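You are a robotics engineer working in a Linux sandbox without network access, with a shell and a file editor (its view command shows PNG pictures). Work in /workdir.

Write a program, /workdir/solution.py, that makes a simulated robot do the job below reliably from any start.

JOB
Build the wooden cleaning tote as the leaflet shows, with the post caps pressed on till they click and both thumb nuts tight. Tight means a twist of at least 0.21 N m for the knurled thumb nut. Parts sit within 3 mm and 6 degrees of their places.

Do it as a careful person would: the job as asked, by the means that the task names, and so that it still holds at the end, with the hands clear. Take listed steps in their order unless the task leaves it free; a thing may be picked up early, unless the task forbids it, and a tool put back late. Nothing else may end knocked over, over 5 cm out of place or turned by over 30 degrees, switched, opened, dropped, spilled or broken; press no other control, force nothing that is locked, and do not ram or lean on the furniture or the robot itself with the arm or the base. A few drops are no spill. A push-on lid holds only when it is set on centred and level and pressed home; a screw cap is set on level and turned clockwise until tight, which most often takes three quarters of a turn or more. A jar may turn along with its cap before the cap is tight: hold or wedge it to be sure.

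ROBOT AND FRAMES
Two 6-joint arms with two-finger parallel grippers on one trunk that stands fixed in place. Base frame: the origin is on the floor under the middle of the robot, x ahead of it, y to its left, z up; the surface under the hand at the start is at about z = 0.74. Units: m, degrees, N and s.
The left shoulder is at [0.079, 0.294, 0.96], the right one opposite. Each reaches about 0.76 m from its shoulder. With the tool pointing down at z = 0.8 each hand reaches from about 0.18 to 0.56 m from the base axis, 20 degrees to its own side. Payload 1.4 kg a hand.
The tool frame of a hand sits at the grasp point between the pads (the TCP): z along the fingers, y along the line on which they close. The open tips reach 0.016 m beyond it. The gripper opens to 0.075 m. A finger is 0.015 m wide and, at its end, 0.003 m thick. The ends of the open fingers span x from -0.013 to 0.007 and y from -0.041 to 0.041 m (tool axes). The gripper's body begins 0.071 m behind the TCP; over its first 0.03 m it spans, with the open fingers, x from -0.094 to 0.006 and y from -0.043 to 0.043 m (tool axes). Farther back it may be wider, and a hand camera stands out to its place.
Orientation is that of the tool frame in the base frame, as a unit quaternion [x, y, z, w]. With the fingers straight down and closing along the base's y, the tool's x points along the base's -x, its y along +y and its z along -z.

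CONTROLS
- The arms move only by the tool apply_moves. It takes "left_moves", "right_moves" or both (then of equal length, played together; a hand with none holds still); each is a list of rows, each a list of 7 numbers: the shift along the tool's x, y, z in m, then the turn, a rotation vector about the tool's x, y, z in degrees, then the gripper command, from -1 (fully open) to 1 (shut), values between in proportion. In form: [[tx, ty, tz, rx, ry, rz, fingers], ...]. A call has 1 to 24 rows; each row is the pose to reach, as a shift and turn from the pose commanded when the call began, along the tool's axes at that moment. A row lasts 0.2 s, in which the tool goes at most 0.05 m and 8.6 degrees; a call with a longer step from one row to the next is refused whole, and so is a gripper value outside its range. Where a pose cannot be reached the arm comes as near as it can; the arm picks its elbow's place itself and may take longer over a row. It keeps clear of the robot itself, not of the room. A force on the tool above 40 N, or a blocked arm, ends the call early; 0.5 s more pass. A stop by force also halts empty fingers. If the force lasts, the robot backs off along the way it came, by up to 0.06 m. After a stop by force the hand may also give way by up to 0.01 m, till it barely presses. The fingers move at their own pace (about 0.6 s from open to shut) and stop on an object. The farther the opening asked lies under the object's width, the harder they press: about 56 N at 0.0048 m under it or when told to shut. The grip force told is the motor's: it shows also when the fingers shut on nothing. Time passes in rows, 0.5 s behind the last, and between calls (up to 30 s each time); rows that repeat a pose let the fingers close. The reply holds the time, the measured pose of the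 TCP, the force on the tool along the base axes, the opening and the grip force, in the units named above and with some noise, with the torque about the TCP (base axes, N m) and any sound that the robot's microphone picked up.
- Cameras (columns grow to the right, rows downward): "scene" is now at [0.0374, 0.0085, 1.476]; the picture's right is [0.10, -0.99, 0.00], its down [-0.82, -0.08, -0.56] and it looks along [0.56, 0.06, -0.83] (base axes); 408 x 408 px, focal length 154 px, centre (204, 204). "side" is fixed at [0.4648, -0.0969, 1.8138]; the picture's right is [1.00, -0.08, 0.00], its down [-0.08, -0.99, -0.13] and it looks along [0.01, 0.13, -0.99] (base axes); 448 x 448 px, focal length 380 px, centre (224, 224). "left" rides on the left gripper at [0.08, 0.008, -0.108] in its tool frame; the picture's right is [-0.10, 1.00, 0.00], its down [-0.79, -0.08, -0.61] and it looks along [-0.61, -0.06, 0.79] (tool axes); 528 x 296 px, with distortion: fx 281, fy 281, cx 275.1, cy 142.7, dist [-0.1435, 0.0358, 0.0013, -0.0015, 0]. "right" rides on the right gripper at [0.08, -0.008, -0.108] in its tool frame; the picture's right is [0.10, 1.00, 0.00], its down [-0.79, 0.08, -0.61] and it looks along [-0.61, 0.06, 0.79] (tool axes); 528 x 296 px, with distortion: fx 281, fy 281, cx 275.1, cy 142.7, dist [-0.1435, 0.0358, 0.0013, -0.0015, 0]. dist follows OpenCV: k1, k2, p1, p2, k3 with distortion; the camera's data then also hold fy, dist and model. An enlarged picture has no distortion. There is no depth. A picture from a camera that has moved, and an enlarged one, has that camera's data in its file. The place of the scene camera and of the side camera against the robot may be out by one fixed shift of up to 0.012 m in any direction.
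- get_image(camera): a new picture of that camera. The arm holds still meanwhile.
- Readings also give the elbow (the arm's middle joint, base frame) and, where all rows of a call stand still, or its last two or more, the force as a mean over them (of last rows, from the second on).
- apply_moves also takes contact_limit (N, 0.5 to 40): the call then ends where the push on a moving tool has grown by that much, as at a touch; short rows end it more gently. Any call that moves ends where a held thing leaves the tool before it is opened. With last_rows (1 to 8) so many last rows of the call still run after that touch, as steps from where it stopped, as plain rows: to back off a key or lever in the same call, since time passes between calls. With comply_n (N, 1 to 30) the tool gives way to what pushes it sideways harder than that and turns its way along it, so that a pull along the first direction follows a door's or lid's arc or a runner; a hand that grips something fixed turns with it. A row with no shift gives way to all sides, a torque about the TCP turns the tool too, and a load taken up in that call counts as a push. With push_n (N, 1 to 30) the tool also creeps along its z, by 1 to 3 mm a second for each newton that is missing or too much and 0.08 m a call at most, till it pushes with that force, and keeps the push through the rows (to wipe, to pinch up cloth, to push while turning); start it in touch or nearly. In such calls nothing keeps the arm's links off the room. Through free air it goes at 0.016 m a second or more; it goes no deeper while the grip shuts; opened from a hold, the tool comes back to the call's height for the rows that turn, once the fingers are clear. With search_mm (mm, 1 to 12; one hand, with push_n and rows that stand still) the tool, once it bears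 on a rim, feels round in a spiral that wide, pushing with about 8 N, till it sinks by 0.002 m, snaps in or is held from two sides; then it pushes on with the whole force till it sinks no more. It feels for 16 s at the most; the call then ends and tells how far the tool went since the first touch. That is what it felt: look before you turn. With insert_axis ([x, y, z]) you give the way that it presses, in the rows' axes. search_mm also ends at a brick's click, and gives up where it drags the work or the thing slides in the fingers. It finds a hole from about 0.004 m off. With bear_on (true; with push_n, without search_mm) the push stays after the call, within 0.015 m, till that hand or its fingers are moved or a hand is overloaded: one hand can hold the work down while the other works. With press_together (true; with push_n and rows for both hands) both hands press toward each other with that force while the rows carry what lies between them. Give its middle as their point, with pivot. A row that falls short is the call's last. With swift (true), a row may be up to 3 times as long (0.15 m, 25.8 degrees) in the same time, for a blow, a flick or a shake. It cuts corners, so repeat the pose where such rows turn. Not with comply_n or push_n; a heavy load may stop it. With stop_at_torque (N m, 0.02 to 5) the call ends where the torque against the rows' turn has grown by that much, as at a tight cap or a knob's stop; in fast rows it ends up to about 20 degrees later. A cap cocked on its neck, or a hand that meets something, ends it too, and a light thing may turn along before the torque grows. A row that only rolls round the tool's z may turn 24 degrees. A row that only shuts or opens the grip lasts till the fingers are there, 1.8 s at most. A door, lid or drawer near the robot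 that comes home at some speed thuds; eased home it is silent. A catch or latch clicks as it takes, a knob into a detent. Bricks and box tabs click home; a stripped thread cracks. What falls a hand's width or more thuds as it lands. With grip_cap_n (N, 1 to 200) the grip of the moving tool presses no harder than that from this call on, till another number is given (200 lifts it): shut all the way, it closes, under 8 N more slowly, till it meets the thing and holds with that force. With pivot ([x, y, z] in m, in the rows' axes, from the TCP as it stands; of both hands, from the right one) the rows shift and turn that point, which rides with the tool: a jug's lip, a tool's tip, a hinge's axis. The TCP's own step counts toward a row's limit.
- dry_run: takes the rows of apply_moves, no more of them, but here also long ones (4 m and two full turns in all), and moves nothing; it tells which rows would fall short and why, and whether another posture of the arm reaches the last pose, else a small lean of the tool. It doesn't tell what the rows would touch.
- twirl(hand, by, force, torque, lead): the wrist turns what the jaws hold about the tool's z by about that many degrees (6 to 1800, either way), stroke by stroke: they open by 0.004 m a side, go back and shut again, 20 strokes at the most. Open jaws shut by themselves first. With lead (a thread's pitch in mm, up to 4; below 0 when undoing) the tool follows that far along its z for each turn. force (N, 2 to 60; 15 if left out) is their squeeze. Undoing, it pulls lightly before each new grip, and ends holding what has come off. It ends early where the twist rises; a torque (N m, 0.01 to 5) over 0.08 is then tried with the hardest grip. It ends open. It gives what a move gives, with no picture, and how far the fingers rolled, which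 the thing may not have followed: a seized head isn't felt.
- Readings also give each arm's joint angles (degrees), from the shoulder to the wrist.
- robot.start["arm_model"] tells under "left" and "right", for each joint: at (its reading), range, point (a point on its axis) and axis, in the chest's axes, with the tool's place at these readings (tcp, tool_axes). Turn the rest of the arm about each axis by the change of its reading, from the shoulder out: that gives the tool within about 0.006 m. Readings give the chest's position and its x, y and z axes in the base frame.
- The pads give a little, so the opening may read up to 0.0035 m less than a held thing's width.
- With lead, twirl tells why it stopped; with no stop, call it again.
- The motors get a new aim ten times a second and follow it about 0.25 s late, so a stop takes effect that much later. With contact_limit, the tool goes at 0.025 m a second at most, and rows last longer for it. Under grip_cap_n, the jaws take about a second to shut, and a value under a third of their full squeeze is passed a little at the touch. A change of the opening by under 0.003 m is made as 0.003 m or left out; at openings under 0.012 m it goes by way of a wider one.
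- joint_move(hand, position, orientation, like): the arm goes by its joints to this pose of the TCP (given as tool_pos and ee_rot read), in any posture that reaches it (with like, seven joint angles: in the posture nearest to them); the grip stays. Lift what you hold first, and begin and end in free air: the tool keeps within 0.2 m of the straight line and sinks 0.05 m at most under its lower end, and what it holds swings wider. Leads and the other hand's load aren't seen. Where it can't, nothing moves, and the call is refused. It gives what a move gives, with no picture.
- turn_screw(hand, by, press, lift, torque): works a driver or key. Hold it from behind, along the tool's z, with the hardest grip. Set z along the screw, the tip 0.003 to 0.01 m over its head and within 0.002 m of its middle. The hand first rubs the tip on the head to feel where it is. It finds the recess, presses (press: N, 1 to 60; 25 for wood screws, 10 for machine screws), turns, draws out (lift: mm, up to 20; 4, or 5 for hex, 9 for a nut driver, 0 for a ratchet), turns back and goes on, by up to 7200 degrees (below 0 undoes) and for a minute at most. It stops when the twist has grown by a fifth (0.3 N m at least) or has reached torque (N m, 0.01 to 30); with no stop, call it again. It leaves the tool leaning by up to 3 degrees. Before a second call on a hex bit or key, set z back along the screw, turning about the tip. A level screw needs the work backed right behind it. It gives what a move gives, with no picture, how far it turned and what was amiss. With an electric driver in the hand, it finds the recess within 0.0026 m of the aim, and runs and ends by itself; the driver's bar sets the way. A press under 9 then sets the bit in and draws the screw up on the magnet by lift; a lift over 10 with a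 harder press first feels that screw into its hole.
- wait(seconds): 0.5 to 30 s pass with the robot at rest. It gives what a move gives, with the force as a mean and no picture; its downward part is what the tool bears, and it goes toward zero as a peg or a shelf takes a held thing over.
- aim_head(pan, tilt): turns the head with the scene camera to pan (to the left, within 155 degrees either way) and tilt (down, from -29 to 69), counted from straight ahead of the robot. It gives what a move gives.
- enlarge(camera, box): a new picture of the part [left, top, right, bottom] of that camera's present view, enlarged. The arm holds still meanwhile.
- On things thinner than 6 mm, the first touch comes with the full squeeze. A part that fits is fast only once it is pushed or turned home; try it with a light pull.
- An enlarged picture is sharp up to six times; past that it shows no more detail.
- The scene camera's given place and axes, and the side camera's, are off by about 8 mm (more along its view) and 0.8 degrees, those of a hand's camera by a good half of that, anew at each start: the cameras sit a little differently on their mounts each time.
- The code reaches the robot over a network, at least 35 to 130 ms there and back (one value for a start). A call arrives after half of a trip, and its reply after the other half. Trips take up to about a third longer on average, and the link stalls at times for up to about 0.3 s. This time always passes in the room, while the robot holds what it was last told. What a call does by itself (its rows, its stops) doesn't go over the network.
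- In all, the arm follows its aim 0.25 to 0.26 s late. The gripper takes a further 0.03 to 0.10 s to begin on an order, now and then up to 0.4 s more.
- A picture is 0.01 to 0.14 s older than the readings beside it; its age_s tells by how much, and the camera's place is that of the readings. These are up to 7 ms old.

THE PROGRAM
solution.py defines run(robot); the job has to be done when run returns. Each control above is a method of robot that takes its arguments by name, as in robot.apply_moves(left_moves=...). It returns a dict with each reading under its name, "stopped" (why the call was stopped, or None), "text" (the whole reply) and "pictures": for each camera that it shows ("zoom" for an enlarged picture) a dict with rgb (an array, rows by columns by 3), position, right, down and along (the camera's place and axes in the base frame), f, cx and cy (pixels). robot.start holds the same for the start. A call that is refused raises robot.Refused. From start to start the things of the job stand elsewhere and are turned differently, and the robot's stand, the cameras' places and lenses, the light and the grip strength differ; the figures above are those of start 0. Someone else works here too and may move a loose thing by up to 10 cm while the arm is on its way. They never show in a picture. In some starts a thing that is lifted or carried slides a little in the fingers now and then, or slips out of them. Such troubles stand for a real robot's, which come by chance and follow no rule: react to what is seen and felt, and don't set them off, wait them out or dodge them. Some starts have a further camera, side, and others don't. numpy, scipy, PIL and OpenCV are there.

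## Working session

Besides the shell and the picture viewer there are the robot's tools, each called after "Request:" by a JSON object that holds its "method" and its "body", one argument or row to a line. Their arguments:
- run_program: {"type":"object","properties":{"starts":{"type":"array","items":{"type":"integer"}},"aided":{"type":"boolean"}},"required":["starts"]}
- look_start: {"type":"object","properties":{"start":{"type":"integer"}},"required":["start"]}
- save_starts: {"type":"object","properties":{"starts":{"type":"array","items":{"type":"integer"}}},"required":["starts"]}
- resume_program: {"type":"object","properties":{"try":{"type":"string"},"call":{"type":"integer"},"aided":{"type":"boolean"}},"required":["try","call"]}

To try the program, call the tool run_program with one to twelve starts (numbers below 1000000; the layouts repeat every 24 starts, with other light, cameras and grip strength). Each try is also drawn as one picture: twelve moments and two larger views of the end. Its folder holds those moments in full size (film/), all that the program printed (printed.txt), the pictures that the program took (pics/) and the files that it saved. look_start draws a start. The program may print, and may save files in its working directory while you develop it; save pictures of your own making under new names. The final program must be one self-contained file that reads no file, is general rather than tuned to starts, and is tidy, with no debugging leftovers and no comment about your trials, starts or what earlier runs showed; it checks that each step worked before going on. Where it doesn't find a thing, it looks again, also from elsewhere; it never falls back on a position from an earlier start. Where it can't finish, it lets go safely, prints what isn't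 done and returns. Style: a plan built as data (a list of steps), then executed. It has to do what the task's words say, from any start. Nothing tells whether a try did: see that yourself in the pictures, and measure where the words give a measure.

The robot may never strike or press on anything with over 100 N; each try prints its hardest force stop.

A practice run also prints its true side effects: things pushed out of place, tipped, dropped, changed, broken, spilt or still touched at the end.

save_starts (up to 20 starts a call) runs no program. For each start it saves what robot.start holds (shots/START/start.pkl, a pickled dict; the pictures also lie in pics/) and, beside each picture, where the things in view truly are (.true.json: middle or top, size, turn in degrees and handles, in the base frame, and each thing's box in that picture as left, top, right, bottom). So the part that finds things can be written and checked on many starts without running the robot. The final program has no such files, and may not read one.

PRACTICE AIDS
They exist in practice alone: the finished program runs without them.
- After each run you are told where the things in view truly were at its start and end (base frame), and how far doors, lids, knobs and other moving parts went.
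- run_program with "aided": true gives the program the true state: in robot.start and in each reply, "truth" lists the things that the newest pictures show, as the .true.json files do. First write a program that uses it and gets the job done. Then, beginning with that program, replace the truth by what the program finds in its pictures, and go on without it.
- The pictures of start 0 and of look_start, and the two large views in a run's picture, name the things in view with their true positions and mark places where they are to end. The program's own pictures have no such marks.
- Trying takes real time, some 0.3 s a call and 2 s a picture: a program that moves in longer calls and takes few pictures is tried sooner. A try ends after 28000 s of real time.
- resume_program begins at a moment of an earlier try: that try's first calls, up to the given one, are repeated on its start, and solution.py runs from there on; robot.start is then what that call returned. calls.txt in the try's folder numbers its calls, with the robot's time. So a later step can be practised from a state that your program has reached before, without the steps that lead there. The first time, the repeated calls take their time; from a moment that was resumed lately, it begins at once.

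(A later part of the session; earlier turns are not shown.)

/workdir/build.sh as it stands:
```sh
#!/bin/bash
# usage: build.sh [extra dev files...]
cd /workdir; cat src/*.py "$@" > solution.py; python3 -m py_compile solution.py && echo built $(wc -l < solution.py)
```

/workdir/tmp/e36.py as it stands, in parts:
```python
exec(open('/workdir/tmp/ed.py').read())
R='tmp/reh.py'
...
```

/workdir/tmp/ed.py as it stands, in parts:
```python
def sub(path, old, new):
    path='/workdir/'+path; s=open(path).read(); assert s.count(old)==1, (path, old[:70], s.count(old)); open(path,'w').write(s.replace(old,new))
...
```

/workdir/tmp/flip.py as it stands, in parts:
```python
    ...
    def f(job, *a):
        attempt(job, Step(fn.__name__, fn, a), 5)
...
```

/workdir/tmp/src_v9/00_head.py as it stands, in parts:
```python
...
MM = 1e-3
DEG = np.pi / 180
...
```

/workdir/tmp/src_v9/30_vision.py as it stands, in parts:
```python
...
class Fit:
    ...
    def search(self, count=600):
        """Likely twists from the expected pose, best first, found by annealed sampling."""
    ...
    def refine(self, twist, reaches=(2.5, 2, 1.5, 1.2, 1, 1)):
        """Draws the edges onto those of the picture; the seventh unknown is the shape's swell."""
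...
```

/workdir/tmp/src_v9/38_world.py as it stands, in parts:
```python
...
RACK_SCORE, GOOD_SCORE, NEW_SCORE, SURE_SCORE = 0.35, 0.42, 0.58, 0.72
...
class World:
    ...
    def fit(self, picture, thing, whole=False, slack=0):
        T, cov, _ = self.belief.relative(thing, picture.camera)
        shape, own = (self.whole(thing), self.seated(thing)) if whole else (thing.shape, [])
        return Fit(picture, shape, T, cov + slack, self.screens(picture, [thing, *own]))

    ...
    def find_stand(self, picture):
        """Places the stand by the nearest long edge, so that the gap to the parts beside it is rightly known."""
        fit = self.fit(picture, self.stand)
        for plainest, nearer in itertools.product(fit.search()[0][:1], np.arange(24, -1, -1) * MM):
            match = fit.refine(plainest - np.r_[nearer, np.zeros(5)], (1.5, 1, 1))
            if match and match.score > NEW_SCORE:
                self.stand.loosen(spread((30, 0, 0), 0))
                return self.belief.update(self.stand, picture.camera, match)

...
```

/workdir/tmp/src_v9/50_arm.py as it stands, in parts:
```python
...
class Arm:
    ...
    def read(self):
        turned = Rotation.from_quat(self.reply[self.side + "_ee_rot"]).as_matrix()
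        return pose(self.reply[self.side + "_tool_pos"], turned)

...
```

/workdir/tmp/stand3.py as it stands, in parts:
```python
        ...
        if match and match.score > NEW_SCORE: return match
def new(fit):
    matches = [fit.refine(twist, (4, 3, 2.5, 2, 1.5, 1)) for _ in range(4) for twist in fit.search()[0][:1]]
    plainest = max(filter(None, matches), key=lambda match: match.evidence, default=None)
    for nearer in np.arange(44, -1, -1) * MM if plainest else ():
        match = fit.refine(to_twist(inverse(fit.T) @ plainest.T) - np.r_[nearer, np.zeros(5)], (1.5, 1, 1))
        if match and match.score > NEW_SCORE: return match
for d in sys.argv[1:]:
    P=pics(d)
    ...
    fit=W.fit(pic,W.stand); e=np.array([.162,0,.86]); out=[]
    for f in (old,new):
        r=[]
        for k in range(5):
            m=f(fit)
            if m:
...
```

```bash
cd /workdir && python3 - <<'E'
s=open('/workdir/tmp/stand3.py').read()
a=s.index('def new(fit)'); b=s.index('for d in sys.argv')
s=s[:a]+'''def new(fit):
    for x, yaw in itertools.product(np.arange(-45, 46, 3) * MM, np.arange(-2.4, 2.5, 0.4) * DEG):
        match = fit.refine(np.r_[x, 0, 0, 0, 0, yaw], (4, 3, 2, 1.5, 1, 1))
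        if match and match.score > SURE_SCORE: return match
'''+s[b:]
s=s.replace("for f in (old,new):","for f in (new,):").replace("range(5)","range(1)").replace("m=f(fit)","t=time.process_time(); m=f(fit); r.append('%.1fs'%(time.process_time()-t))")
open('/workdir/tmp/stand4.py','w').write(s)
E
(OMP_NUM_THREADS=1 python3 tmp/stand4.py runs/035_start* runs/032_start* runs/030_start* runs/02[6-8]_start* > tmp/sa.txt 2>&1 &) ; OMP_NUM_THREADS=1 python3 tmp/stand4.py runs/034_start* runs/031_start* runs/029_start* runs/02[0-5]_start* > tmp/sb.txt 2>&1; sleep 15; cat tmp/sa.txt tmp/sb.txt | sed 's/.*_start//' | paste - - - - -
```

```text
109 1.4s  -7/96	201 2.0s  -3/94	202 1.3s -11/92	212 1.8s  -2/96	213 2.1s   0/94
214 1.8s   4/92	215 2.0s   9/91	216 1.9s  16/92	217 1.1s  -8/96	218 1.4s   2/94
77 1.4s   0/98	87 0.6s -25/96	102 2.3s  11/96	109 1.3s  -7/96	72 0.5s -25/90
76 1.4s  -2/92	77 1.5s   0/98	81 1.2s  -5/95	83 1.7s   3/96	85 1.4s -10/87
87 0.6s -25/96	91 1.8s  -9/93	92 1.6s -11/97	93 2.6s   8/94	48 1.9s   0/90
49 2.8s  13/93	50 2.5s   2/92	51 1.9s  -5/81	52 2.1s  -3/87	53 2.5s  13/97
55 2.2s   4/88	56 1.4s -11/93	57 2.3s   9/95	58 2.5s  13/93	59 1.5s  -8/95
63 2.5s   7/96	24 2.0s  -1/93	25 2.1s  -1/90	26 1.8s  -2/96	27 1.6s  -5/96
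29 1.6s -12/98	30 2.4s   5/85	31 1.7s  -2/74	32 2.6s   4/92	45 2.7s   6/93
46 1.7s  -8/85	61 1.6s  -2/98	65 1.6s  -2/91	33 2.1s  -4/93	34 2.1s  -1/93
35 1.5s -11/95	40 1.6s  -5/93	42 1.1s -19/94	43 2.0s  -1/91	44 1.8s  -0/96
47 2.1s   1/94	54 1.5s  -0/80	60 2.9s  12/92	62 2.6s   4/92	89 1.8s   1/91
14 2.5s  15/94	2 2.0s   1/92	200 1.9s  -1/95	201 1.8s  -3/95	202 1.4s -11/78
203 3.1s  24/95	204 2.2s   4/90	205 1.0s -15/73	206 1.6s   4/92	207 1.7s   8/94
208 1.4s  -0/89	209 1.7s  10/93	210 1.4s   0/92	211 1.7s   6/91	113 1.6s  -2/91
64 1.9s  11/91	66 1.5s  -3/92	67 1.2s  -9/92	68 1.6s   5/98	69 1.6s   2/95
70 2.2s   3/92	71 2.5s   3/93	78 2.3s   6/73	84 2.7s   9/93	85 1.8s -10/96
86 2.9s  13/95	14 3.0s  15/94	2 2.4s   1/92	20 2.3s   1/98	5 2.4s   4/97
6 1.6s  -4/96	0 3.0s  19/89	11 1.3s -19/97	2 2.2s   1/94	4 2.0s  -2/89
6 2.1s  -4/96	9 2.3s   4/95	12 1.8s  -8/95	13 1.6s  -8/95	14 2.9s  15/94
15 2.2s   3/95	16 2.2s   4/79	17 2.3s   5/93	28 1.4s -13/94	36 0.9s -23/89
37 2.6s  13/93	38 2.7s  14/92	39 2.7s  11/96	41 1.8s  -5/95	18 1.2s -19/91
19 2.0s   4/94	20 2.3s   1/90	21 2.1s   5/93	22 1.6s  -9/84	23 1.5s  -6/93
```

```bash
cd /workdir && python3 - <<'E'
exec(open('/workdir/tmp/ed.py').read())
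sub('/workdir/src/38_world.py','''        for plainest, nearer in itertools.product(fit.search()[0][:1], np.arange(24, -1, -1) * MM):
            match = fit.refine(plainest - np.r_[nearer, np.zeros(5)], (1.5, 1, 1))
            if match and match.score > NEW_SCORE:
''','''        for x, yaw in itertools.product(np.arange(-45, 46, 3) * MM, np.arange(-2.4, 2.5, 0.4) * DEG):
            match = fit.refine(np.r_[x, 0, 0, 0, 0, yaw], (4, 3, 2, 1.5, 1, 1, 1, 1, 1))
            if match and match.score > SURE_SCORE:
''')
E
grep -h "PRINT" runs/02[5-9]_*/out.txt runs/03[0-5]_*/out.txt | grep -v "bears\|is built" | sed 's/^[^]]*\] PRINT //; s/ [0-9]:/:/; s/row [0-9]* ([a-z]* hand)//; s/(.*//' | cut -c1-100 | sort | uniq -c | sort -rn | head -70; ls -d runs/02[5-9]_* runs/03[0-5]_* | wc -l
```

```text
     13 screw on the thumb nut: the nut does not run down its stud 
     12 put in the post cap: a cap is out of reach 
     11 put in the yellow divider: no yellow divider is to be seen 
     11 put in the white side panel: the panel cannot be made out
     11 put in the white side panel: no panel can be brought to its place 
     11 overturn: the nut lies the other way round 
     10 set the base within reach: something has been moved 
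     10 screw on the thumb nut: no thumb nut 2 is to be seen 
     10 put in the white side panel: the panel does not go in 
     10 put in the post cap: the cap cannot be made out in the fingers
     10 lay out the parts that the tote would hem in: the arm is at the end of its reach 
     10 lay on the handle bar: the bar is not in the fingers 
      7 stand_up: the nut lies the other way round 
      6 put in the white side panel: the panel stands otherwise than was thought 
      5 screw on the thumb nut: the base is not where it was 
      5 screw on the thumb nut: the arm was stopped in : the held thing left the tool; the commanded pose is
      4 put in the post cap: something has been moved 
      4 put in the corner post: the post does not go in 
      4 overturn: the cap lies the other way round 
      4 lay out the parts that the tote would hem in: the nut is not as it was seen before 
      3 screw on the thumb nut: there is no way to get at a nut 
      3 put in the white side panel: something holds the hand back 
      3 put in the corner post: the post stands otherwise than was thought 
      3 put in the corner post: the post stands otherwise than was thought
      3 press on the post cap: something has been moved 
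      3 overturn: something holds the hand back 
      3 overturn: something has been moved 
      2 stand_up: the nut is not as it was seen before 
      2 stand_up: the nut did not stay where it was set down 
      2 stand_up: something has been moved 
      2 set the base within reach: the base sticks 
      2 set the base within reach: the base has to be gripped anew 
      2 set the base within reach: the bar stands otherwise than was thought 
      2 screw on the thumb nut: the wrist has no room to turn the nut 
      2 screw on the thumb nut: something has been moved 
      2 put in the white side panel: the panel is not white
      2 put in the post cap: the cap did not stay where it was set down 
      2 put in the post cap: something has been moved
      2 put in the handle bar: the bar does not go in 
      2 put away the held part: the cap cannot be made out in the fingers
      2 overturn: the cap is not as it was seen before 
      2 Not done: screw on the thumb nut 2; put the rack back; take the hands clear 
      2 Not done: put in the white side panel 4; put in the blue end panel 1; put in the blue end panel 2; p
      2 Not done: put in the post cap 4; put in the handle bar; screw on the thumb nut 1; screw on the thumb
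      1 stand_up: the cap lies the other way round 
      1 stand_up: the arm was stopped in : the held thing left the tool; the commanded pose is now the measu
      1 stand_up: something holds the hand back 
      1 set down the held part: the cap cannot be made out in the fingers
      1 set down the held part: the arm was stopped in : the force on the tool passed its limit at 45 N 
      1 set down the held part: the arm was stopped in : the force on the tool passed its limit at 44 N 
      1 screw on the thumb nut: the nut is not as it was seen before 
      1 screw on the thumb nut: the nut is hard to make out 
      1 screw on the thumb nut: the nut does not go in 
      1 screw on the thumb nut: the nut cannot be made out in the fingers 
      1 screw on the thumb nut: the fingers do not get to the nut 
      1 screw on the thumb nut: the base cannot be made out 
      1 screw on the thumb nut: the arm was stopped in : the force on the tool passed its limit at 50 N 
      1 screw on the thumb nut: the arm was stopped in : the force on the tool passed its limit at 48 N 
      1 screw on the thumb nut: the arm is at the end of its reach 
      1 screw on the thumb nut: something holds the hand back 
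      1 put the rack back: something holds the hand back
      1 put in the yellow divider: the panel is not yellow
      1 put in the yellow divider: something holds the hand back 
      1 put in the yellow divider: no yellow divider is to be seen
      1 put in the white side panel: the panel stands otherwise than was thought
      1 put in the white side panel: the panel is not in its seat 
      1 put in the white side panel: the panel is not as it was seen before 
      1 put in the white side panel: something holds the hand back
      1 put in the post cap: the cap cannot be made out
      1 put in the handle bar: the bar is not in the fingers 
98Traceback (most recent call last):
  File "<stdin>", line 2, in <module>
  File "<string>", line 2, in sub
FileNotFoundError: [Errno 2] No such file or directory: '/workdir//workdir/src/38_world.py'
```

```bash
cd /workdir && python3 - <<'E'
exec(open('/workdir/tmp/ed.py').read())
sub('src/38_world.py','''        for plainest, nearer in itertools.product(fit.search()[0][:1], np.arange(24, -1, -1) * MM):
            match = fit.refine(plainest - np.r_[nearer, np.zeros(5)], (1.5, 1, 1))
            if match and match.score > NEW_SCORE:
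''','''        for x, yaw in itertools.product(np.arange(-45, 46, 3) * MM, np.arange(-2.4, 2.5, 0.4) * DEG):
            match = fit.refine(np.r_[x, 0, 0, 0, 0, yaw], (4, 3, 2, 1.5, 1, 1, 1, 1, 1))
            if match and match.score > SURE_SCORE:
''')
E
for f in $(grep -l "does not run down" runs/02[5-9]_*/out.txt runs/03[0-5]_*/out.txt); do echo "$f $(grep -c 'does not run down' $f)"; grep " sight h\|does not run down\|bears" $f | sed 's/.*sight h \([-0-9.]*\).*/\1/; s/.*does not run down.*/STALL/; s/.*bears.*/TIGHT/' | tr '\n' ' ' | cut -c1-420; echo; done; python3 tmp/stand2.py runs/035_start87 runs/035_start202 runs/032_start72
```

```text
runs/026_start32/out.txt 1
7.5 7.0 6.1 6.9 6.4 5.9 5.1 1.2 0.5 0.4 0.3 0.4 0.5 0.6 STALL 0.8 7.3 6.9 6.1 5.4 4.5 3.9 3.1 2.2 1.5 0.9 

runs/027_start62/out.txt 11
8.0 7.2 6.3 5.5 4.9 4.2 3.4 2.7 1.9 0.9 -4.9 -4.8 -4.3 -4.1 -4.5 STALL -4.4 -4.7 -4.7 -5.0 -4.3 STALL -4.0 -4.9 -4.7 -4.7 -4.8 STALL -4.9 -5.0 -4.2 -4.7 -5.0 STALL -4.7 -5.0 -5.0 -5.0 -4.9 STALL -5.0 -5.1 -4.8 -4.7 -5.1 STALL -5.1 -5.0 -4.9 -4.8 -4.7 STALL -4.6 -4.8 -5.0 -4.9 -5.0 STALL -5.0 -5.0 -5.0 -5.0 -5.0 STALL -4.9 -4.6 -4.9 -4.7 -5.1 STALL -5.0 -4.9 -4.1 -4.8 -4.8 STALL 

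runs/035_start214/out.txt 1
7.3 6.8 6.7 6.2 5.5 6.1 6.2 5.9 STALL 3.8 3.1 2.3 1.8 1.5 TIGHT 6.7 6.4 5.7 5.0 4.1 3.3 2.6 1.9 1.1 0.3 TIGHT 

/035_start87 stand x first -11.9 after 14.9 +- 1.7 10 table 740.4
035_start202 stand x first -5.1 after -2.5 +- 1.7 10 table 741.0
/032_start72 stand x first -11.8 after 17.4 +- 1.4 10 table 738.6
```

```bash
cd /workdir && ./build.sh tmp/hooks.py; rm -rf runs/00[0-9]_start*/k*.pkl
```

```text
built 2803
```

Request:
{"method": "run_program", "body": {
  "starts": [219,220,221,222,223,225,226,227,229,231,253,255],
  "aided": false
}}

```text
start 219: the program ran to its end; ended at 1733 s after 1135 calls; force stops 0; side effects: none; picture: runs/036_start219/film.png
truly, at the start (base frame, m): tote base middle [0.479, 0.013, 0.834], turned 95.0 degrees; grooved post middle [0.486, -0.489, 0.78], turned -111.0 degrees; grooved post middle [0.529, -0.252, 0.78], turned -130.0 degrees; grooved post middle [0.314, -0.208, 0.78], turned 140.0 degrees; grooved post middle [0.457, -0.2, 0.78], turned 98.0 degrees; tote panel middle [0.359, 0.313, 0.783], turned -102.0 degrees; tote panel middle [0.426, 0.299, 0.783], turned -102.0 degrees; tote panel middle [0.459, 0.292, 0.783], turned -102.0 degrees; tote panel middle [0.559, 0.27, 0.783], turned -102.0 degrees; tote panel middle [0.392, 0.306, 0.783], turned -102.0 degrees; tote panel middle [0.525, 0.277, 0.783], turned -102.0 degrees; tote panel middle [0.492, 0.285, 0.783], turned -102.0 degrees; handle bar middle [0.286, 0.026, 0.747], turned -142.0 degrees; post cap middle [0.431, -0.429, 0.751], turned 93.0 degrees; post cap middle [0.369, -0.353, 0.751], turned -153.0 degrees; post cap middle [0.269, -0.259, 0.751], turned -66.0 degrees
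truly, at the end (base frame, m): tote base middle [0.341, 0.043, 0.834], turned 94.0 degrees; grooved post middle [0.389, 0.156, 0.79], turned -87.0 degrees; grooved post middle [0.279, 0.15, 0.79], turned 2.0 degrees; grooved post middle [0.294, -0.07, 0.79], turned -176.0 degrees; grooved post middle [0.403, -0.063, 0.79], turned -176.0 degrees; tote panel middle [0.29, -0.015, 0.792], turned 94.0 degrees; tote panel middle [0.393, 0.102, 0.792], turned 93.0 degrees; tote panel middle [0.399, -0.008, 0.792], turned 93.0 degrees; tote panel middle [0.283, 0.095, 0.792], turned 94.0 degrees; tote panel middle [0.335, 0.152, 0.792], turned -177.0 degrees; tote panel middle [0.348, -0.067, 0.792], turned -177.0 degrees; tote panel middle [0.341, 0.044, 0.792], turned -176.0 degrees; handle bar middle [0.341, 0.043, 0.912], turned -86.0 degrees; post cap middle [0.28, 0.15, 0.841], turned 157.0 degrees; post cap middle [0.293, -0.07, 0.841], turned -180.0 degrees; post cap middle [0.403, -0.063, 0.841], turned -63.0 degrees

start 220: the program ran to its end; ended at 1759 s after 1180 calls; force stops 0; side effects: none; picture: runs/036_start220/film.png
truly, at the start (base frame, m): tote base middle [0.54, -0.035, 0.834], turned -88.0 degrees; grooved post middle [0.658, 0.041, 0.78], turned -107.0 degrees; grooved post middle [0.458, -0.302, 0.78], turned 176.0 degrees; grooved post middle [0.39, -0.103, 0.78], turned -78.0 degrees; grooved post middle [0.488, -0.385, 0.78], turned -35.0 degrees; tote panel middle [0.449, 0.268, 0.783], turned -79.0 degrees; tote panel middle [0.516, 0.282, 0.783], turned -79.0 degrees; tote panel middle [0.55, 0.288, 0.783], turned -79.0 degrees; tote panel middle [0.65, 0.308, 0.783], turned -79.0 degrees; tote panel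 middle [0.483, 0.275, 0.783], turned -79.0 degrees; tote panel middle [0.616, 0.302, 0.783], turned -79.0 degrees; tote panel middle [0.583, 0.295, 0.783], turned -79.0 degrees; handle bar middle [0.396, -0.229, 0.747], turned 91.0 degrees; post cap middle [0.579, -0.433, 0.751], turned -68.0 degrees; post cap middle [0.341, -0.11, 0.751], turned 133.0 degrees; post cap middle [0.341, -0.324, 0.751], turned -89.0 degrees
truly, at the end (base frame, m): tote base middle [0.343, 0.033, 0.834], turned -88.0 degrees; grooved post middle [0.285, 0.141, 0.79], turned 2.0 degrees; grooved post middle [0.401, -0.075, 0.79], turned -87.0 degrees; grooved post middle [0.291, -0.078, 0.79], turned -89.0 degrees; grooved post middle [0.394, 0.145, 0.79], turned 3.0 degrees; tote panel middle [0.396, 0.09, 0.792], turned -89.0 degrees; tote panel middle [0.399, -0.02, 0.792], turned -88.0 degrees; tote panel middle [0.286, 0.086, 0.792], turned -89.0 degrees; tote panel middle [0.289, -0.023, 0.792], turned 92.0 degrees; tote panel middle [0.346, -0.076, 0.792], turned 1.0 degrees; tote panel middle [0.339, 0.143, 0.792], turned 2.0 degrees; tote panel middle [0.342, 0.033, 0.792], turned 2.0 degrees; handle bar middle [0.342, 0.034, 0.912], turned 92.0 degrees; post cap middle [0.284, 0.142, 0.841], turned -6.0 degrees; post cap middle [0.394, 0.145, 0.841], turned 78.0 degrees; post cap middle [0.291, -0.078, 0.841], turned -27.0 degrees

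start 221: the program ran to its end; ended at 1706 s after 1056 calls; force stops 0; side effects: none; picture: runs/036_start221/film.png
truly, at the start (base frame, m): tote base middle [0.426, 0.154, 0.834], turned -89.0 degrees; grooved post middle [0.375, -0.326, 0.78], turned -78.0 degrees; grooved post middle [0.376, -0.096, 0.78], turned 69.0 degrees; grooved post middle [0.487, -0.244, 0.78], turned -103.0 degrees; grooved post middle [0.226, 0.013, 0.78], turned 45.0 degrees; tote panel middle [0.285, 0.366, 0.783], turned -92.0 degrees; tote panel middle [0.353, 0.363, 0.783], turned -92.0 degrees; tote panel middle [0.387, 0.362, 0.783], turned -92.0 degrees; tote panel middle [0.489, 0.357, 0.783], turned -92.0 degrees; tote panel middle [0.319, 0.365, 0.783], turned -92.0 degrees; tote panel middle [0.455, 0.359, 0.783], turned -92.0 degrees; tote panel middle [0.421, 0.36, 0.783], turned -92.0 degrees; handle bar middle [0.252, 0.146, 0.747], turned -1.0 degrees; post cap middle [0.495, -0.368, 0.751], turned -49.0 degrees; post cap middle [0.378, -0.425, 0.751], turned -33.0 degrees; post cap middle [0.472, -0.056, 0.751], turned 149.0 degrees
truly, at the end (base frame, m): tote base middle [0.384, 0.119, 0.834], turned -105.0 degrees; grooved post middle [0.36, 0.239, 0.79], turned 75.0 degrees; grooved post middle [0.407, -0.002, 0.79], turned 166.0 degrees; grooved post middle [0.466, 0.211, 0.79], turned -15.0 degrees; grooved post middle [0.302, 0.027, 0.79], turned 74.0 degrees; tote panel middle [0.452, 0.157, 0.792], turned -106.0 degrees; tote panel middle [0.346, 0.186, 0.792], turned -105.0 degrees; tote panel middle [0.422, 0.052, 0.792], turned 74.0 degrees; tote panel middle [0.317, 0.081, 0.792], turned 75.0 degrees; tote panel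 middle [0.355, 0.012, 0.792], turned 165.0 degrees; tote panel middle [0.413, 0.225, 0.792], turned 165.0 degrees; tote panel middle [0.384, 0.119, 0.792], turned 165.0 degrees; handle bar middle [0.383, 0.12, 0.912], turned 75.0 degrees; post cap middle [0.466, 0.211, 0.841], turned 71.0 degrees; post cap middle [0.36, 0.24, 0.841], turned -3.0 degrees; post cap middle [0.408, -0.002, 0.841], turned 149.0 degrees

start 222: the program ran to its end; ended at 1872 s after 1104 calls; force stops 0; side effects: none; picture: runs/036_start222/film.png
truly, at the start (base frame, m): tote base middle [0.411, 0.065, 0.834], turned 91.0 degrees; grooved post middle [0.24, -0.094, 0.78], turned 67.0 degrees; grooved post middle [0.397, -0.15, 0.78], turned -76.0 degrees; grooved post middle [0.48, -0.214, 0.78], turned 70.0 degrees; grooved post middle [0.264, -0.146, 0.78], turned -64.0 degrees; tote panel middle [0.302, 0.358, 0.783], turned -100.0 degrees; tote panel middle [0.369, 0.346, 0.783], turned -100.0 degrees; tote panel middle [0.402, 0.34, 0.783], turned -100.0 degrees; tote panel middle [0.503, 0.323, 0.783], turned -100.0 degrees; tote panel middle [0.335, 0.352, 0.783], turned -100.0 degrees; tote panel middle [0.469, 0.328, 0.783], turned -100.0 degrees; tote panel middle [0.436, 0.334, 0.783], turned -100.0 degrees; handle bar middle [0.26, 0.051, 0.747], turned -21.0 degrees; post cap middle [0.187, -0.088, 0.751], turned -24.0 degrees; post cap middle [0.494, -0.405, 0.751], turned -136.0 degrees; post cap middle [0.43, -0.21, 0.751], turned 166.0 degrees
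truly, at the end (base frame, m): tote base middle [0.388, 0.117, 0.834], turned 75.0 degrees; grooved post middle [0.306, 0.025, 0.79], turned -15.0 degrees; grooved post middle [0.412, -0.003, 0.79], turned -105.0 degrees; grooved post middle [0.363, 0.238, 0.79], turned 167.0 degrees; grooved post middle [0.469, 0.209, 0.79], turned 165.0 degrees; tote panel middle [0.349, 0.184, 0.792], turned -106.0 degrees; tote panel middle [0.32, 0.078, 0.792], turned 75.0 degrees; tote panel middle [0.426, 0.05, 0.792], turned 75.0 degrees; tote panel middle [0.455, 0.155, 0.792], turned -105.0 degrees; tote panel middle [0.416, 0.223, 0.792], turned 165.0 degrees; tote panel middle [0.359, 0.011, 0.792], turned 165.0 degrees; tote panel middle [0.388, 0.117, 0.792], turned 165.0 degrees; handle bar middle [0.387, 0.117, 0.912], turned 75.0 degrees; post cap middle [0.363, 0.237, 0.841], turned -26.0 degrees; post cap middle [0.469, 0.209, 0.841], turned -16.0 degrees; post cap middle [0.412, -0.004, 0.841], turned -43.0 degrees

start 223: the program ran to its end; ended at 1854 s after 1181 calls; force stops 0; side effects: none; picture: runs/036_start223/film.png
truly, at the start (base frame, m): tote base middle [0.521, 0.039, 0.834], turned -91.0 degrees; grooved post middle [0.362, -0.265, 0.78], turned 122.0 degrees; grooved post middle [0.485, -0.135, 0.78], turned 37.0 degrees; grooved post middle [0.505, -0.291, 0.78], turned -89.0 degrees; grooved post middle [0.357, 0.024, 0.78], turned -103.0 degrees; tote panel middle [0.462, 0.339, 0.783], turned -76.0 degrees; tote panel middle [0.528, 0.356, 0.783], turned -76.0 degrees; tote panel middle [0.561, 0.365, 0.783], turned -76.0 degrees; tote panel middle [0.66, 0.39, 0.783], turned -76.0 degrees; tote panel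 middle [0.495, 0.348, 0.783], turned -76.0 degrees; tote panel middle [0.627, 0.382, 0.783], turned -76.0 degrees; tote panel middle [0.594, 0.373, 0.783], turned -76.0 degrees; handle bar middle [0.36, 0.198, 0.747], turned -136.0 degrees; post cap middle [0.431, -0.246, 0.751], turned 172.0 degrees; post cap middle [0.616, -0.306, 0.751], turned 80.0 degrees; post cap middle [0.32, 0.086, 0.751], turned -154.0 degrees
truly, at the end (base frame, m): tote base middle [0.353, 0.119, 0.834], turned -92.0 degrees; grooved post middle [0.294, 0.01, 0.79], turned 178.0 degrees; grooved post middle [0.412, 0.226, 0.79], turned -92.0 degrees; grooved post middle [0.403, 0.007, 0.79], turned -92.0 degrees; grooved post middle [0.302, 0.231, 0.79], turned -92.0 degrees; tote panel middle [0.405, 0.062, 0.792], turned -92.0 degrees; tote panel middle [0.41, 0.171, 0.792], turned 88.0 degrees; tote panel middle [0.3, 0.175, 0.792], turned 88.0 degrees; tote panel middle [0.296, 0.065, 0.792], turned 88.0 degrees; tote panel middle [0.357, 0.228, 0.792], turned -2.0 degrees; tote panel middle [0.349, 0.009, 0.792], turned 178.0 degrees; tote panel middle [0.353, 0.119, 0.792], turned -2.0 degrees; handle bar middle [0.353, 0.119, 0.912], turned -92.0 degrees; post cap middle [0.302, 0.231, 0.841], turned -145.0 degrees; post cap middle [0.403, 0.007, 0.841], turned -40.0 degrees; post cap middle [0.412, 0.227, 0.841], turned -24.0 degrees

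start 225: the program ran to its end; ended at 1679 s after 1026 calls; force stops 0; side effects: none; picture: runs/036_start225/film.png
truly, at the start (base frame, m): tote base middle [0.396, 0.187, 0.834], turned 3.0 degrees; grooved post middle [0.212, -0.213, 0.78], turned 172.0 degrees; grooved post middle [0.184, 0.056, 0.78], turned 6.0 degrees; grooved post middle [0.242, -0.026, 0.78], turned -144.0 degrees; grooved post middle [0.438, 0.071, 0.78], turned 2.0 degrees; tote panel middle [0.188, 0.426, 0.783], turned -89.0 degrees; tote panel middle [0.256, 0.426, 0.783], turned -89.0 degrees; tote panel middle [0.29, 0.427, 0.783], turned -89.0 degrees; tote panel middle [0.392, 0.428, 0.783], turned -89.0 degrees; tote panel middle [0.222, 0.426, 0.783], turned -89.0 degrees; tote panel middle [0.358, 0.428, 0.783], turned -89.0 degrees; tote panel middle [0.324, 0.427, 0.783], turned -89.0 degrees; handle bar middle [0.244, 0.314, 0.747], turned 88.0 degrees; post cap middle [0.359, 0.016, 0.751], turned 119.0 degrees; post cap middle [0.363, -0.096, 0.751], turned -28.0 degrees; post cap middle [0.366, -0.203, 0.751], turned -124.0 degrees
truly, at the end (base frame, m): tote base middle [0.399, 0.19, 0.834], turned 1.0 degrees; grooved post middle [0.289, 0.243, 0.79], turned 91.0 degrees; grooved post middle [0.291, 0.133, 0.79], turned -89.0 degrees; grooved post middle [0.511, 0.137, 0.79], turned -89.0 degrees; grooved post middle [0.508, 0.247, 0.79], turned -179.0 degrees; tote panel middle [0.456, 0.136, 0.792], turned -179.0 degrees; tote panel middle [0.345, 0.133, 0.792], turned -179.0 degrees; tote panel middle [0.343, 0.243, 0.792], turned -179.0 degrees; tote panel middle [0.454, 0.246, 0.792], turned -179.0 degrees; tote panel middle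 [0.29, 0.187, 0.792], turned 91.0 degrees; tote panel middle [0.509, 0.192, 0.792], turned -89.0 degrees; tote panel middle [0.4, 0.19, 0.792], turned 91.0 degrees; handle bar middle [0.4, 0.189, 0.912], turned -179.0 degrees; post cap middle [0.508, 0.247, 0.841], turned -135.0 degrees; post cap middle [0.51, 0.137, 0.841], turned -163.0 degrees; post cap middle [0.29, 0.133, 0.841], turned 58.0 degrees

start 226: the program ran to its end; ended at 1886 s after 1228 calls; force stops 0; side effects: none; picture: runs/036_start226/film.png
truly, at the start (base frame, m): tote base middle [0.51, 0.13, 0.834], turned -90.0 degrees; grooved post middle [0.67, 0.092, 0.78], turned -129.0 degrees; grooved post middle [0.346, 0.119, 0.78], turned -39.0 degrees; grooved post middle [0.3, -0.107, 0.78], turned -21.0 degrees; grooved post middle [0.645, 0.199, 0.78], turned 5.0 degrees; tote panel middle [0.46, 0.418, 0.783], turned -117.0 degrees; tote panel middle [0.52, 0.387, 0.783], turned -117.0 degrees; tote panel middle [0.55, 0.371, 0.783], turned -117.0 degrees; tote panel middle [0.641, 0.324, 0.783], turned -117.0 degrees; tote panel middle [0.49, 0.402, 0.783], turned -117.0 degrees; tote panel middle [0.611, 0.34, 0.783], turned -117.0 degrees; tote panel middle [0.581, 0.355, 0.783], turned -117.0 degrees; handle bar middle [0.339, 0.24, 0.747], turned -18.0 degrees; post cap middle [0.501, -0.232, 0.751], turned 113.0 degrees; post cap middle [0.388, -0.126, 0.751], turned 178.0 degrees; post cap middle [0.502, -0.373, 0.751], turned -38.0 degrees
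truly, at the end (base frame, m): tote base middle [0.428, 0.142, 0.834], turned -119.0 degrees; grooved post middle [0.53, 0.211, 0.79], turned -119.0 degrees; grooved post middle [0.423, 0.019, 0.79], turned -30.0 degrees; grooved post middle [0.326, 0.072, 0.79], turned 151.0 degrees; grooved post middle [0.434, 0.265, 0.79], turned -29.0 degrees; tote panel middle [0.407, 0.216, 0.792], turned -120.0 degrees; tote panel middle [0.449, 0.067, 0.792], turned 61.0 degrees; tote panel middle [0.503, 0.163, 0.792], turned -120.0 degrees; tote panel middle [0.353, 0.12, 0.792], turned 61.0 degrees; tote panel middle [0.374, 0.046, 0.792], turned 151.0 degrees; tote panel middle [0.483, 0.238, 0.792], turned 150.0 degrees; tote panel middle [0.428, 0.142, 0.792], turned 151.0 degrees; handle bar middle [0.428, 0.141, 0.912], turned -119.0 degrees; post cap middle [0.53, 0.211, 0.841], turned 11.0 degrees; post cap middle [0.422, 0.019, 0.841], turned 133.0 degrees; post cap middle [0.434, 0.265, 0.841], turned -97.0 degrees

start 227: the program ran to its end; ended at 2032 s after 1273 calls; force stops 0; side effects: none; picture: runs/036_start227/film.png
truly, at the start (base frame, m): tote base middle [0.468, 0.039, 0.834], turned 170.0 degrees; grooved post middle [0.196, -0.378, 0.752], turned 178.0 degrees; grooved post middle [0.201, -0.342, 0.78], turned -117.0 degrees; grooved post middle [0.269, 0.033, 0.78], turned 69.0 degrees; grooved post middle [0.471, -0.252, 0.78], turned 172.0 degrees; tote panel middle [0.33, 0.284, 0.783], turned -105.0 degrees; tote panel middle [0.395, 0.267, 0.783], turned -105.0 degrees; tote panel middle [0.428, 0.258, 0.783], turned -105.0 degrees; tote panel middle [0.527, 0.232, 0.783], turned -105.0 degrees; tote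 panel middle [0.362, 0.275, 0.783], turned -105.0 degrees; tote panel middle [0.494, 0.241, 0.783], turned -105.0 degrees; tote panel middle [0.461, 0.249, 0.783], turned -105.0 degrees; handle bar middle [0.218, -0.08, 0.747], turned 63.0 degrees; post cap middle [0.463, -0.2, 0.751], turned 115.0 degrees; post cap middle [0.217, -0.162, 0.751], turned -163.0 degrees; post cap middle [0.438, -0.389, 0.751], turned -97.0 degrees
truly, at the end (base frame, m): tote base middle [0.342, 0.058, 0.834], turned -89.0 degrees; grooved post middle [0.398, -0.051, 0.79], turned -179.0 degrees; grooved post middle [0.289, -0.053, 0.79], turned -88.0 degrees; grooved post middle [0.285, 0.167, 0.79], turned 90.0 degrees; grooved post middle [0.395, 0.169, 0.79], turned 91.0 degrees; tote panel middle [0.398, 0.004, 0.792], turned -89.0 degrees; tote panel middle [0.396, 0.114, 0.792], turned 91.0 degrees; tote panel middle [0.286, 0.112, 0.792], turned 91.0 degrees; tote panel middle [0.288, 0.002, 0.792], turned 91.0 degrees; tote panel middle [0.34, 0.168, 0.792], turned 1.0 degrees; tote panel middle [0.344, -0.052, 0.792], turned 1.0 degrees; tote panel middle [0.342, 0.058, 0.792], turned -179.0 degrees; handle bar middle [0.342, 0.058, 0.912], turned -89.0 degrees; post cap middle [0.285, 0.167, 0.841], turned -153.0 degrees; post cap middle [0.399, -0.051, 0.841], turned -132.0 degrees; post cap middle [0.289, -0.053, 0.841], turned -66.0 degrees

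start 229: the program ran to its end; ended at 1681 s after 1080 calls; force stops 0; side effects: none; picture: runs/036_start229/film.png
truly, at the start (base frame, m): tote base middle [0.324, 0.115, 0.834], turned -92.0 degrees; grooved post middle [0.295, -0.147, 0.78], turned 55.0 degrees; grooved post middle [0.342, -0.267, 0.78], turned 140.0 degrees; grooved post middle [0.207, -0.225, 0.78], turned -89.0 degrees; grooved post middle [0.414, -0.36, 0.78], turned -147.0 degrees; tote panel middle [0.28, 0.429, 0.783], turned -93.0 degrees; tote panel middle [0.348, 0.425, 0.783], turned -93.0 degrees; tote panel middle [0.382, 0.424, 0.783], turned -93.0 degrees; tote panel middle [0.484, 0.419, 0.783], turned -93.0 degrees; tote panel middle [0.314, 0.427, 0.783], turned -93.0 degrees; tote panel middle [0.45, 0.42, 0.783], turned -93.0 degrees; tote panel middle [0.416, 0.422, 0.783], turned -93.0 degrees; handle bar middle [0.238, 0.324, 0.747], turned 94.0 degrees; post cap middle [0.195, -0.042, 0.751], turned 46.0 degrees; post cap middle [0.353, -0.077, 0.751], turned -117.0 degrees; post cap middle [0.295, -0.09, 0.751], turned -148.0 degrees
truly, at the end (base frame, m): tote base middle [0.422, 0.186, 0.834], turned -121.0 degrees; grooved post middle [0.411, 0.063, 0.79], turned 59.0 degrees; grooved post middle [0.317, 0.121, 0.79], turned 148.0 degrees; grooved post middle [0.527, 0.251, 0.79], turned -121.0 degrees; grooved post middle [0.433, 0.308, 0.79], turned 149.0 degrees; tote panel middle [0.44, 0.11, 0.792], turned 58.0 degrees; tote panel middle [0.346, 0.168, 0.792], turned 58.0 degrees; tote panel middle [0.498, 0.203, 0.792], turned -122.0 degrees; tote panel middle [0.404, 0.261, 0.792], turned -122.0 degrees; tote panel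 middle [0.48, 0.279, 0.792], turned 148.0 degrees; tote panel middle [0.364, 0.092, 0.792], turned 148.0 degrees; tote panel middle [0.422, 0.186, 0.792], turned 148.0 degrees; handle bar middle [0.422, 0.185, 0.912], turned 58.0 degrees; post cap middle [0.432, 0.308, 0.841], turned -14.0 degrees; post cap middle [0.411, 0.063, 0.841], turned -133.0 degrees; post cap middle [0.318, 0.121, 0.841], turned -133.0 degrees

start 231: the program ran to its end; ended at 1754 s after 1100 calls; force stops 0; side effects: none; picture: runs/036_start231/film.png
truly, at the start (base frame, m): tote base middle [0.479, 0.062, 0.834], turned -157.0 degrees; grooved post middle [0.464, -0.316, 0.78], turned -54.0 degrees; grooved post middle [0.466, -0.092, 0.78], turned -89.0 degrees; grooved post middle [0.298, -0.272, 0.78], turned 93.0 degrees; grooved post middle [0.369, -0.121, 0.78], turned 16.0 degrees; tote panel middle [0.217, 0.309, 0.783], turned -108.0 degrees; tote panel middle [0.281, 0.288, 0.783], turned -108.0 degrees; tote panel middle [0.314, 0.277, 0.783], turned -108.0 degrees; tote panel middle [0.411, 0.246, 0.783], turned -108.0 degrees; tote panel middle [0.249, 0.298, 0.783], turned -108.0 degrees; tote panel middle [0.378, 0.256, 0.783], turned -108.0 degrees; tote panel middle [0.346, 0.267, 0.783], turned -108.0 degrees; handle bar middle [0.267, 0.047, 0.747], turned 1.0 degrees; post cap middle [0.411, -0.216, 0.751], turned -99.0 degrees; post cap middle [0.502, -0.38, 0.751], turned -143.0 degrees; post cap middle [0.209, -0.202, 0.751], turned -124.0 degrees
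truly, at the end (base frame, m): tote base middle [0.382, 0.104, 0.834], turned -173.0 degrees; grooved post middle [0.279, 0.036, 0.79], turned 97.0 degrees; grooved post middle [0.266, 0.144, 0.79], turned 7.0 degrees; grooved post middle [0.498, 0.063, 0.79], turned 97.0 degrees; grooved post middle [0.484, 0.173, 0.79], turned 8.0 degrees; tote panel middle [0.43, 0.166, 0.792], turned -173.0 degrees; tote panel middle [0.32, 0.152, 0.792], turned -172.0 degrees; tote panel middle [0.443, 0.057, 0.792], turned -173.0 degrees; tote panel middle [0.334, 0.043, 0.792], turned 7.0 degrees; tote panel middle [0.272, 0.09, 0.792], turned 97.0 degrees; tote panel middle [0.491, 0.118, 0.792], turned 97.0 degrees; tote panel middle [0.381, 0.104, 0.792], turned 97.0 degrees; handle bar middle [0.382, 0.104, 0.912], turned 7.0 degrees; post cap middle [0.498, 0.064, 0.841], turned -91.0 degrees; post cap middle [0.266, 0.145, 0.841], turned -75.0 degrees; post cap middle [0.28, 0.036, 0.841], turned -28.0 degrees

start 253: the program ran to its end; ended at 1737 s after 1085 calls; force stops 0; side effects: none; picture: runs/036_start253/film.png
truly, at the start (base frame, m): tote base middle [0.324, 0.115, 0.834], turned -92.0 degrees; grooved post middle [0.295, -0.147, 0.78], turned 55.0 degrees; grooved post middle [0.341, -0.268, 0.78], turned 140.0 degrees; grooved post middle [0.207, -0.225, 0.78], turned -89.0 degrees; grooved post middle [0.414, -0.36, 0.78], turned -147.0 degrees; tote panel middle [0.28, 0.428, 0.783], turned -93.0 degrees; tote panel middle [0.348, 0.425, 0.783], turned -93.0 degrees; tote panel middle [0.382, 0.423, 0.783], turned -93.0 degrees; tote panel middle [0.484, 0.418, 0.783], turned -93.0 degrees; tote panel middle [0.314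, 0.427, 0.783], turned -93.0 degrees; tote panel middle [0.45, 0.42, 0.783], turned -93.0 degrees; tote panel middle [0.416, 0.422, 0.783], turned -93.0 degrees; handle bar middle [0.238, 0.324, 0.747], turned 94.0 degrees; post cap middle [0.195, -0.042, 0.751], turned 46.0 degrees; post cap middle [0.353, -0.077, 0.751], turned -117.0 degrees; post cap middle [0.295, -0.09, 0.751], turned -148.0 degrees
truly, at the end (base frame, m): tote base middle [0.411, 0.151, 0.834], turned -92.0 degrees; grooved post middle [0.462, 0.039, 0.79], turned 178.0 degrees; grooved post middle [0.351, 0.043, 0.79], turned 177.0 degrees; grooved post middle [0.469, 0.259, 0.79], turned -92.0 degrees; grooved post middle [0.36, 0.263, 0.79], turned 177.0 degrees; tote panel middle [0.353, 0.098, 0.792], turned 88.0 degrees; tote panel middle [0.358, 0.209, 0.792], turned -92.0 degrees; tote panel middle [0.464, 0.094, 0.792], turned 88.0 degrees; tote panel middle [0.467, 0.204, 0.792], turned -92.0 degrees; tote panel middle [0.415, 0.261, 0.792], turned 178.0 degrees; tote panel middle [0.406, 0.041, 0.792], turned 178.0 degrees; tote panel middle [0.411, 0.151, 0.792], turned 178.0 degrees; handle bar middle [0.41, 0.151, 0.912], turned -92.0 degrees; post cap middle [0.36, 0.263, 0.841], turned 101.0 degrees; post cap middle [0.461, 0.039, 0.841], turned 62.0 degrees; post cap middle [0.351, 0.043, 0.841], turned -104.0 degrees

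start 255: the program ran to its end; ended at 1739 s after 1108 calls; force stops 0; side effects: none; picture: runs/036_start255/film.png
truly, at the start (base frame, m): tote base middle [0.479, 0.062, 0.834], turned -157.0 degrees; grooved post middle [0.464, -0.316, 0.78], turned -54.0 degrees; grooved post middle [0.466, -0.092, 0.78], turned -89.0 degrees; grooved post middle [0.298, -0.272, 0.78], turned 93.0 degrees; grooved post middle [0.369, -0.121, 0.78], turned 16.0 degrees; tote panel middle [0.217, 0.309, 0.783], turned -108.0 degrees; tote panel middle [0.281, 0.288, 0.783], turned -108.0 degrees; tote panel middle [0.314, 0.277, 0.783], turned -108.0 degrees; tote panel middle [0.411, 0.246, 0.783], turned -108.0 degrees; tote panel middle [0.249, 0.298, 0.783], turned -108.0 degrees; tote panel middle [0.378, 0.256, 0.783], turned -108.0 degrees; tote panel middle [0.346, 0.267, 0.783], turned -108.0 degrees; handle bar middle [0.267, 0.047, 0.747], turned 1.0 degrees; post cap middle [0.411, -0.216, 0.751], turned -99.0 degrees; post cap middle [0.502, -0.38, 0.751], turned -143.0 degrees; post cap middle [0.209, -0.202, 0.751], turned -124.0 degrees
truly, at the end (base frame, m): tote base middle [0.38, 0.106, 0.834], turned -173.0 degrees; grooved post middle [0.277, 0.038, 0.79], turned 7.0 degrees; grooved post middle [0.264, 0.147, 0.79], turned 7.0 degrees; grooved post middle [0.496, 0.065, 0.79], turned 97.0 degrees; grooved post middle [0.483, 0.174, 0.79], turned 7.0 degrees; tote panel middle [0.428, 0.167, 0.792], turned -173.0 degrees; tote panel middle [0.318, 0.153, 0.792], turned -173.0 degrees; tote panel middle [0.441, 0.058, 0.792], turned -173.0 degrees; tote panel middle [0.332, 0.046, 0.792], turned 7.0 degrees; tote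 panel middle [0.27, 0.093, 0.792], turned 97.0 degrees; tote panel middle [0.49, 0.12, 0.792], turned 97.0 degrees; tote panel middle [0.38, 0.107, 0.792], turned 97.0 degrees; handle bar middle [0.38, 0.107, 0.912], turned 7.0 degrees; post cap middle [0.496, 0.065, 0.841], turned -31.0 degrees; post cap middle [0.264, 0.147, 0.841], turned -61.0 degrees; post cap middle [0.278, 0.038, 0.841], turned -73.0 degrees
```

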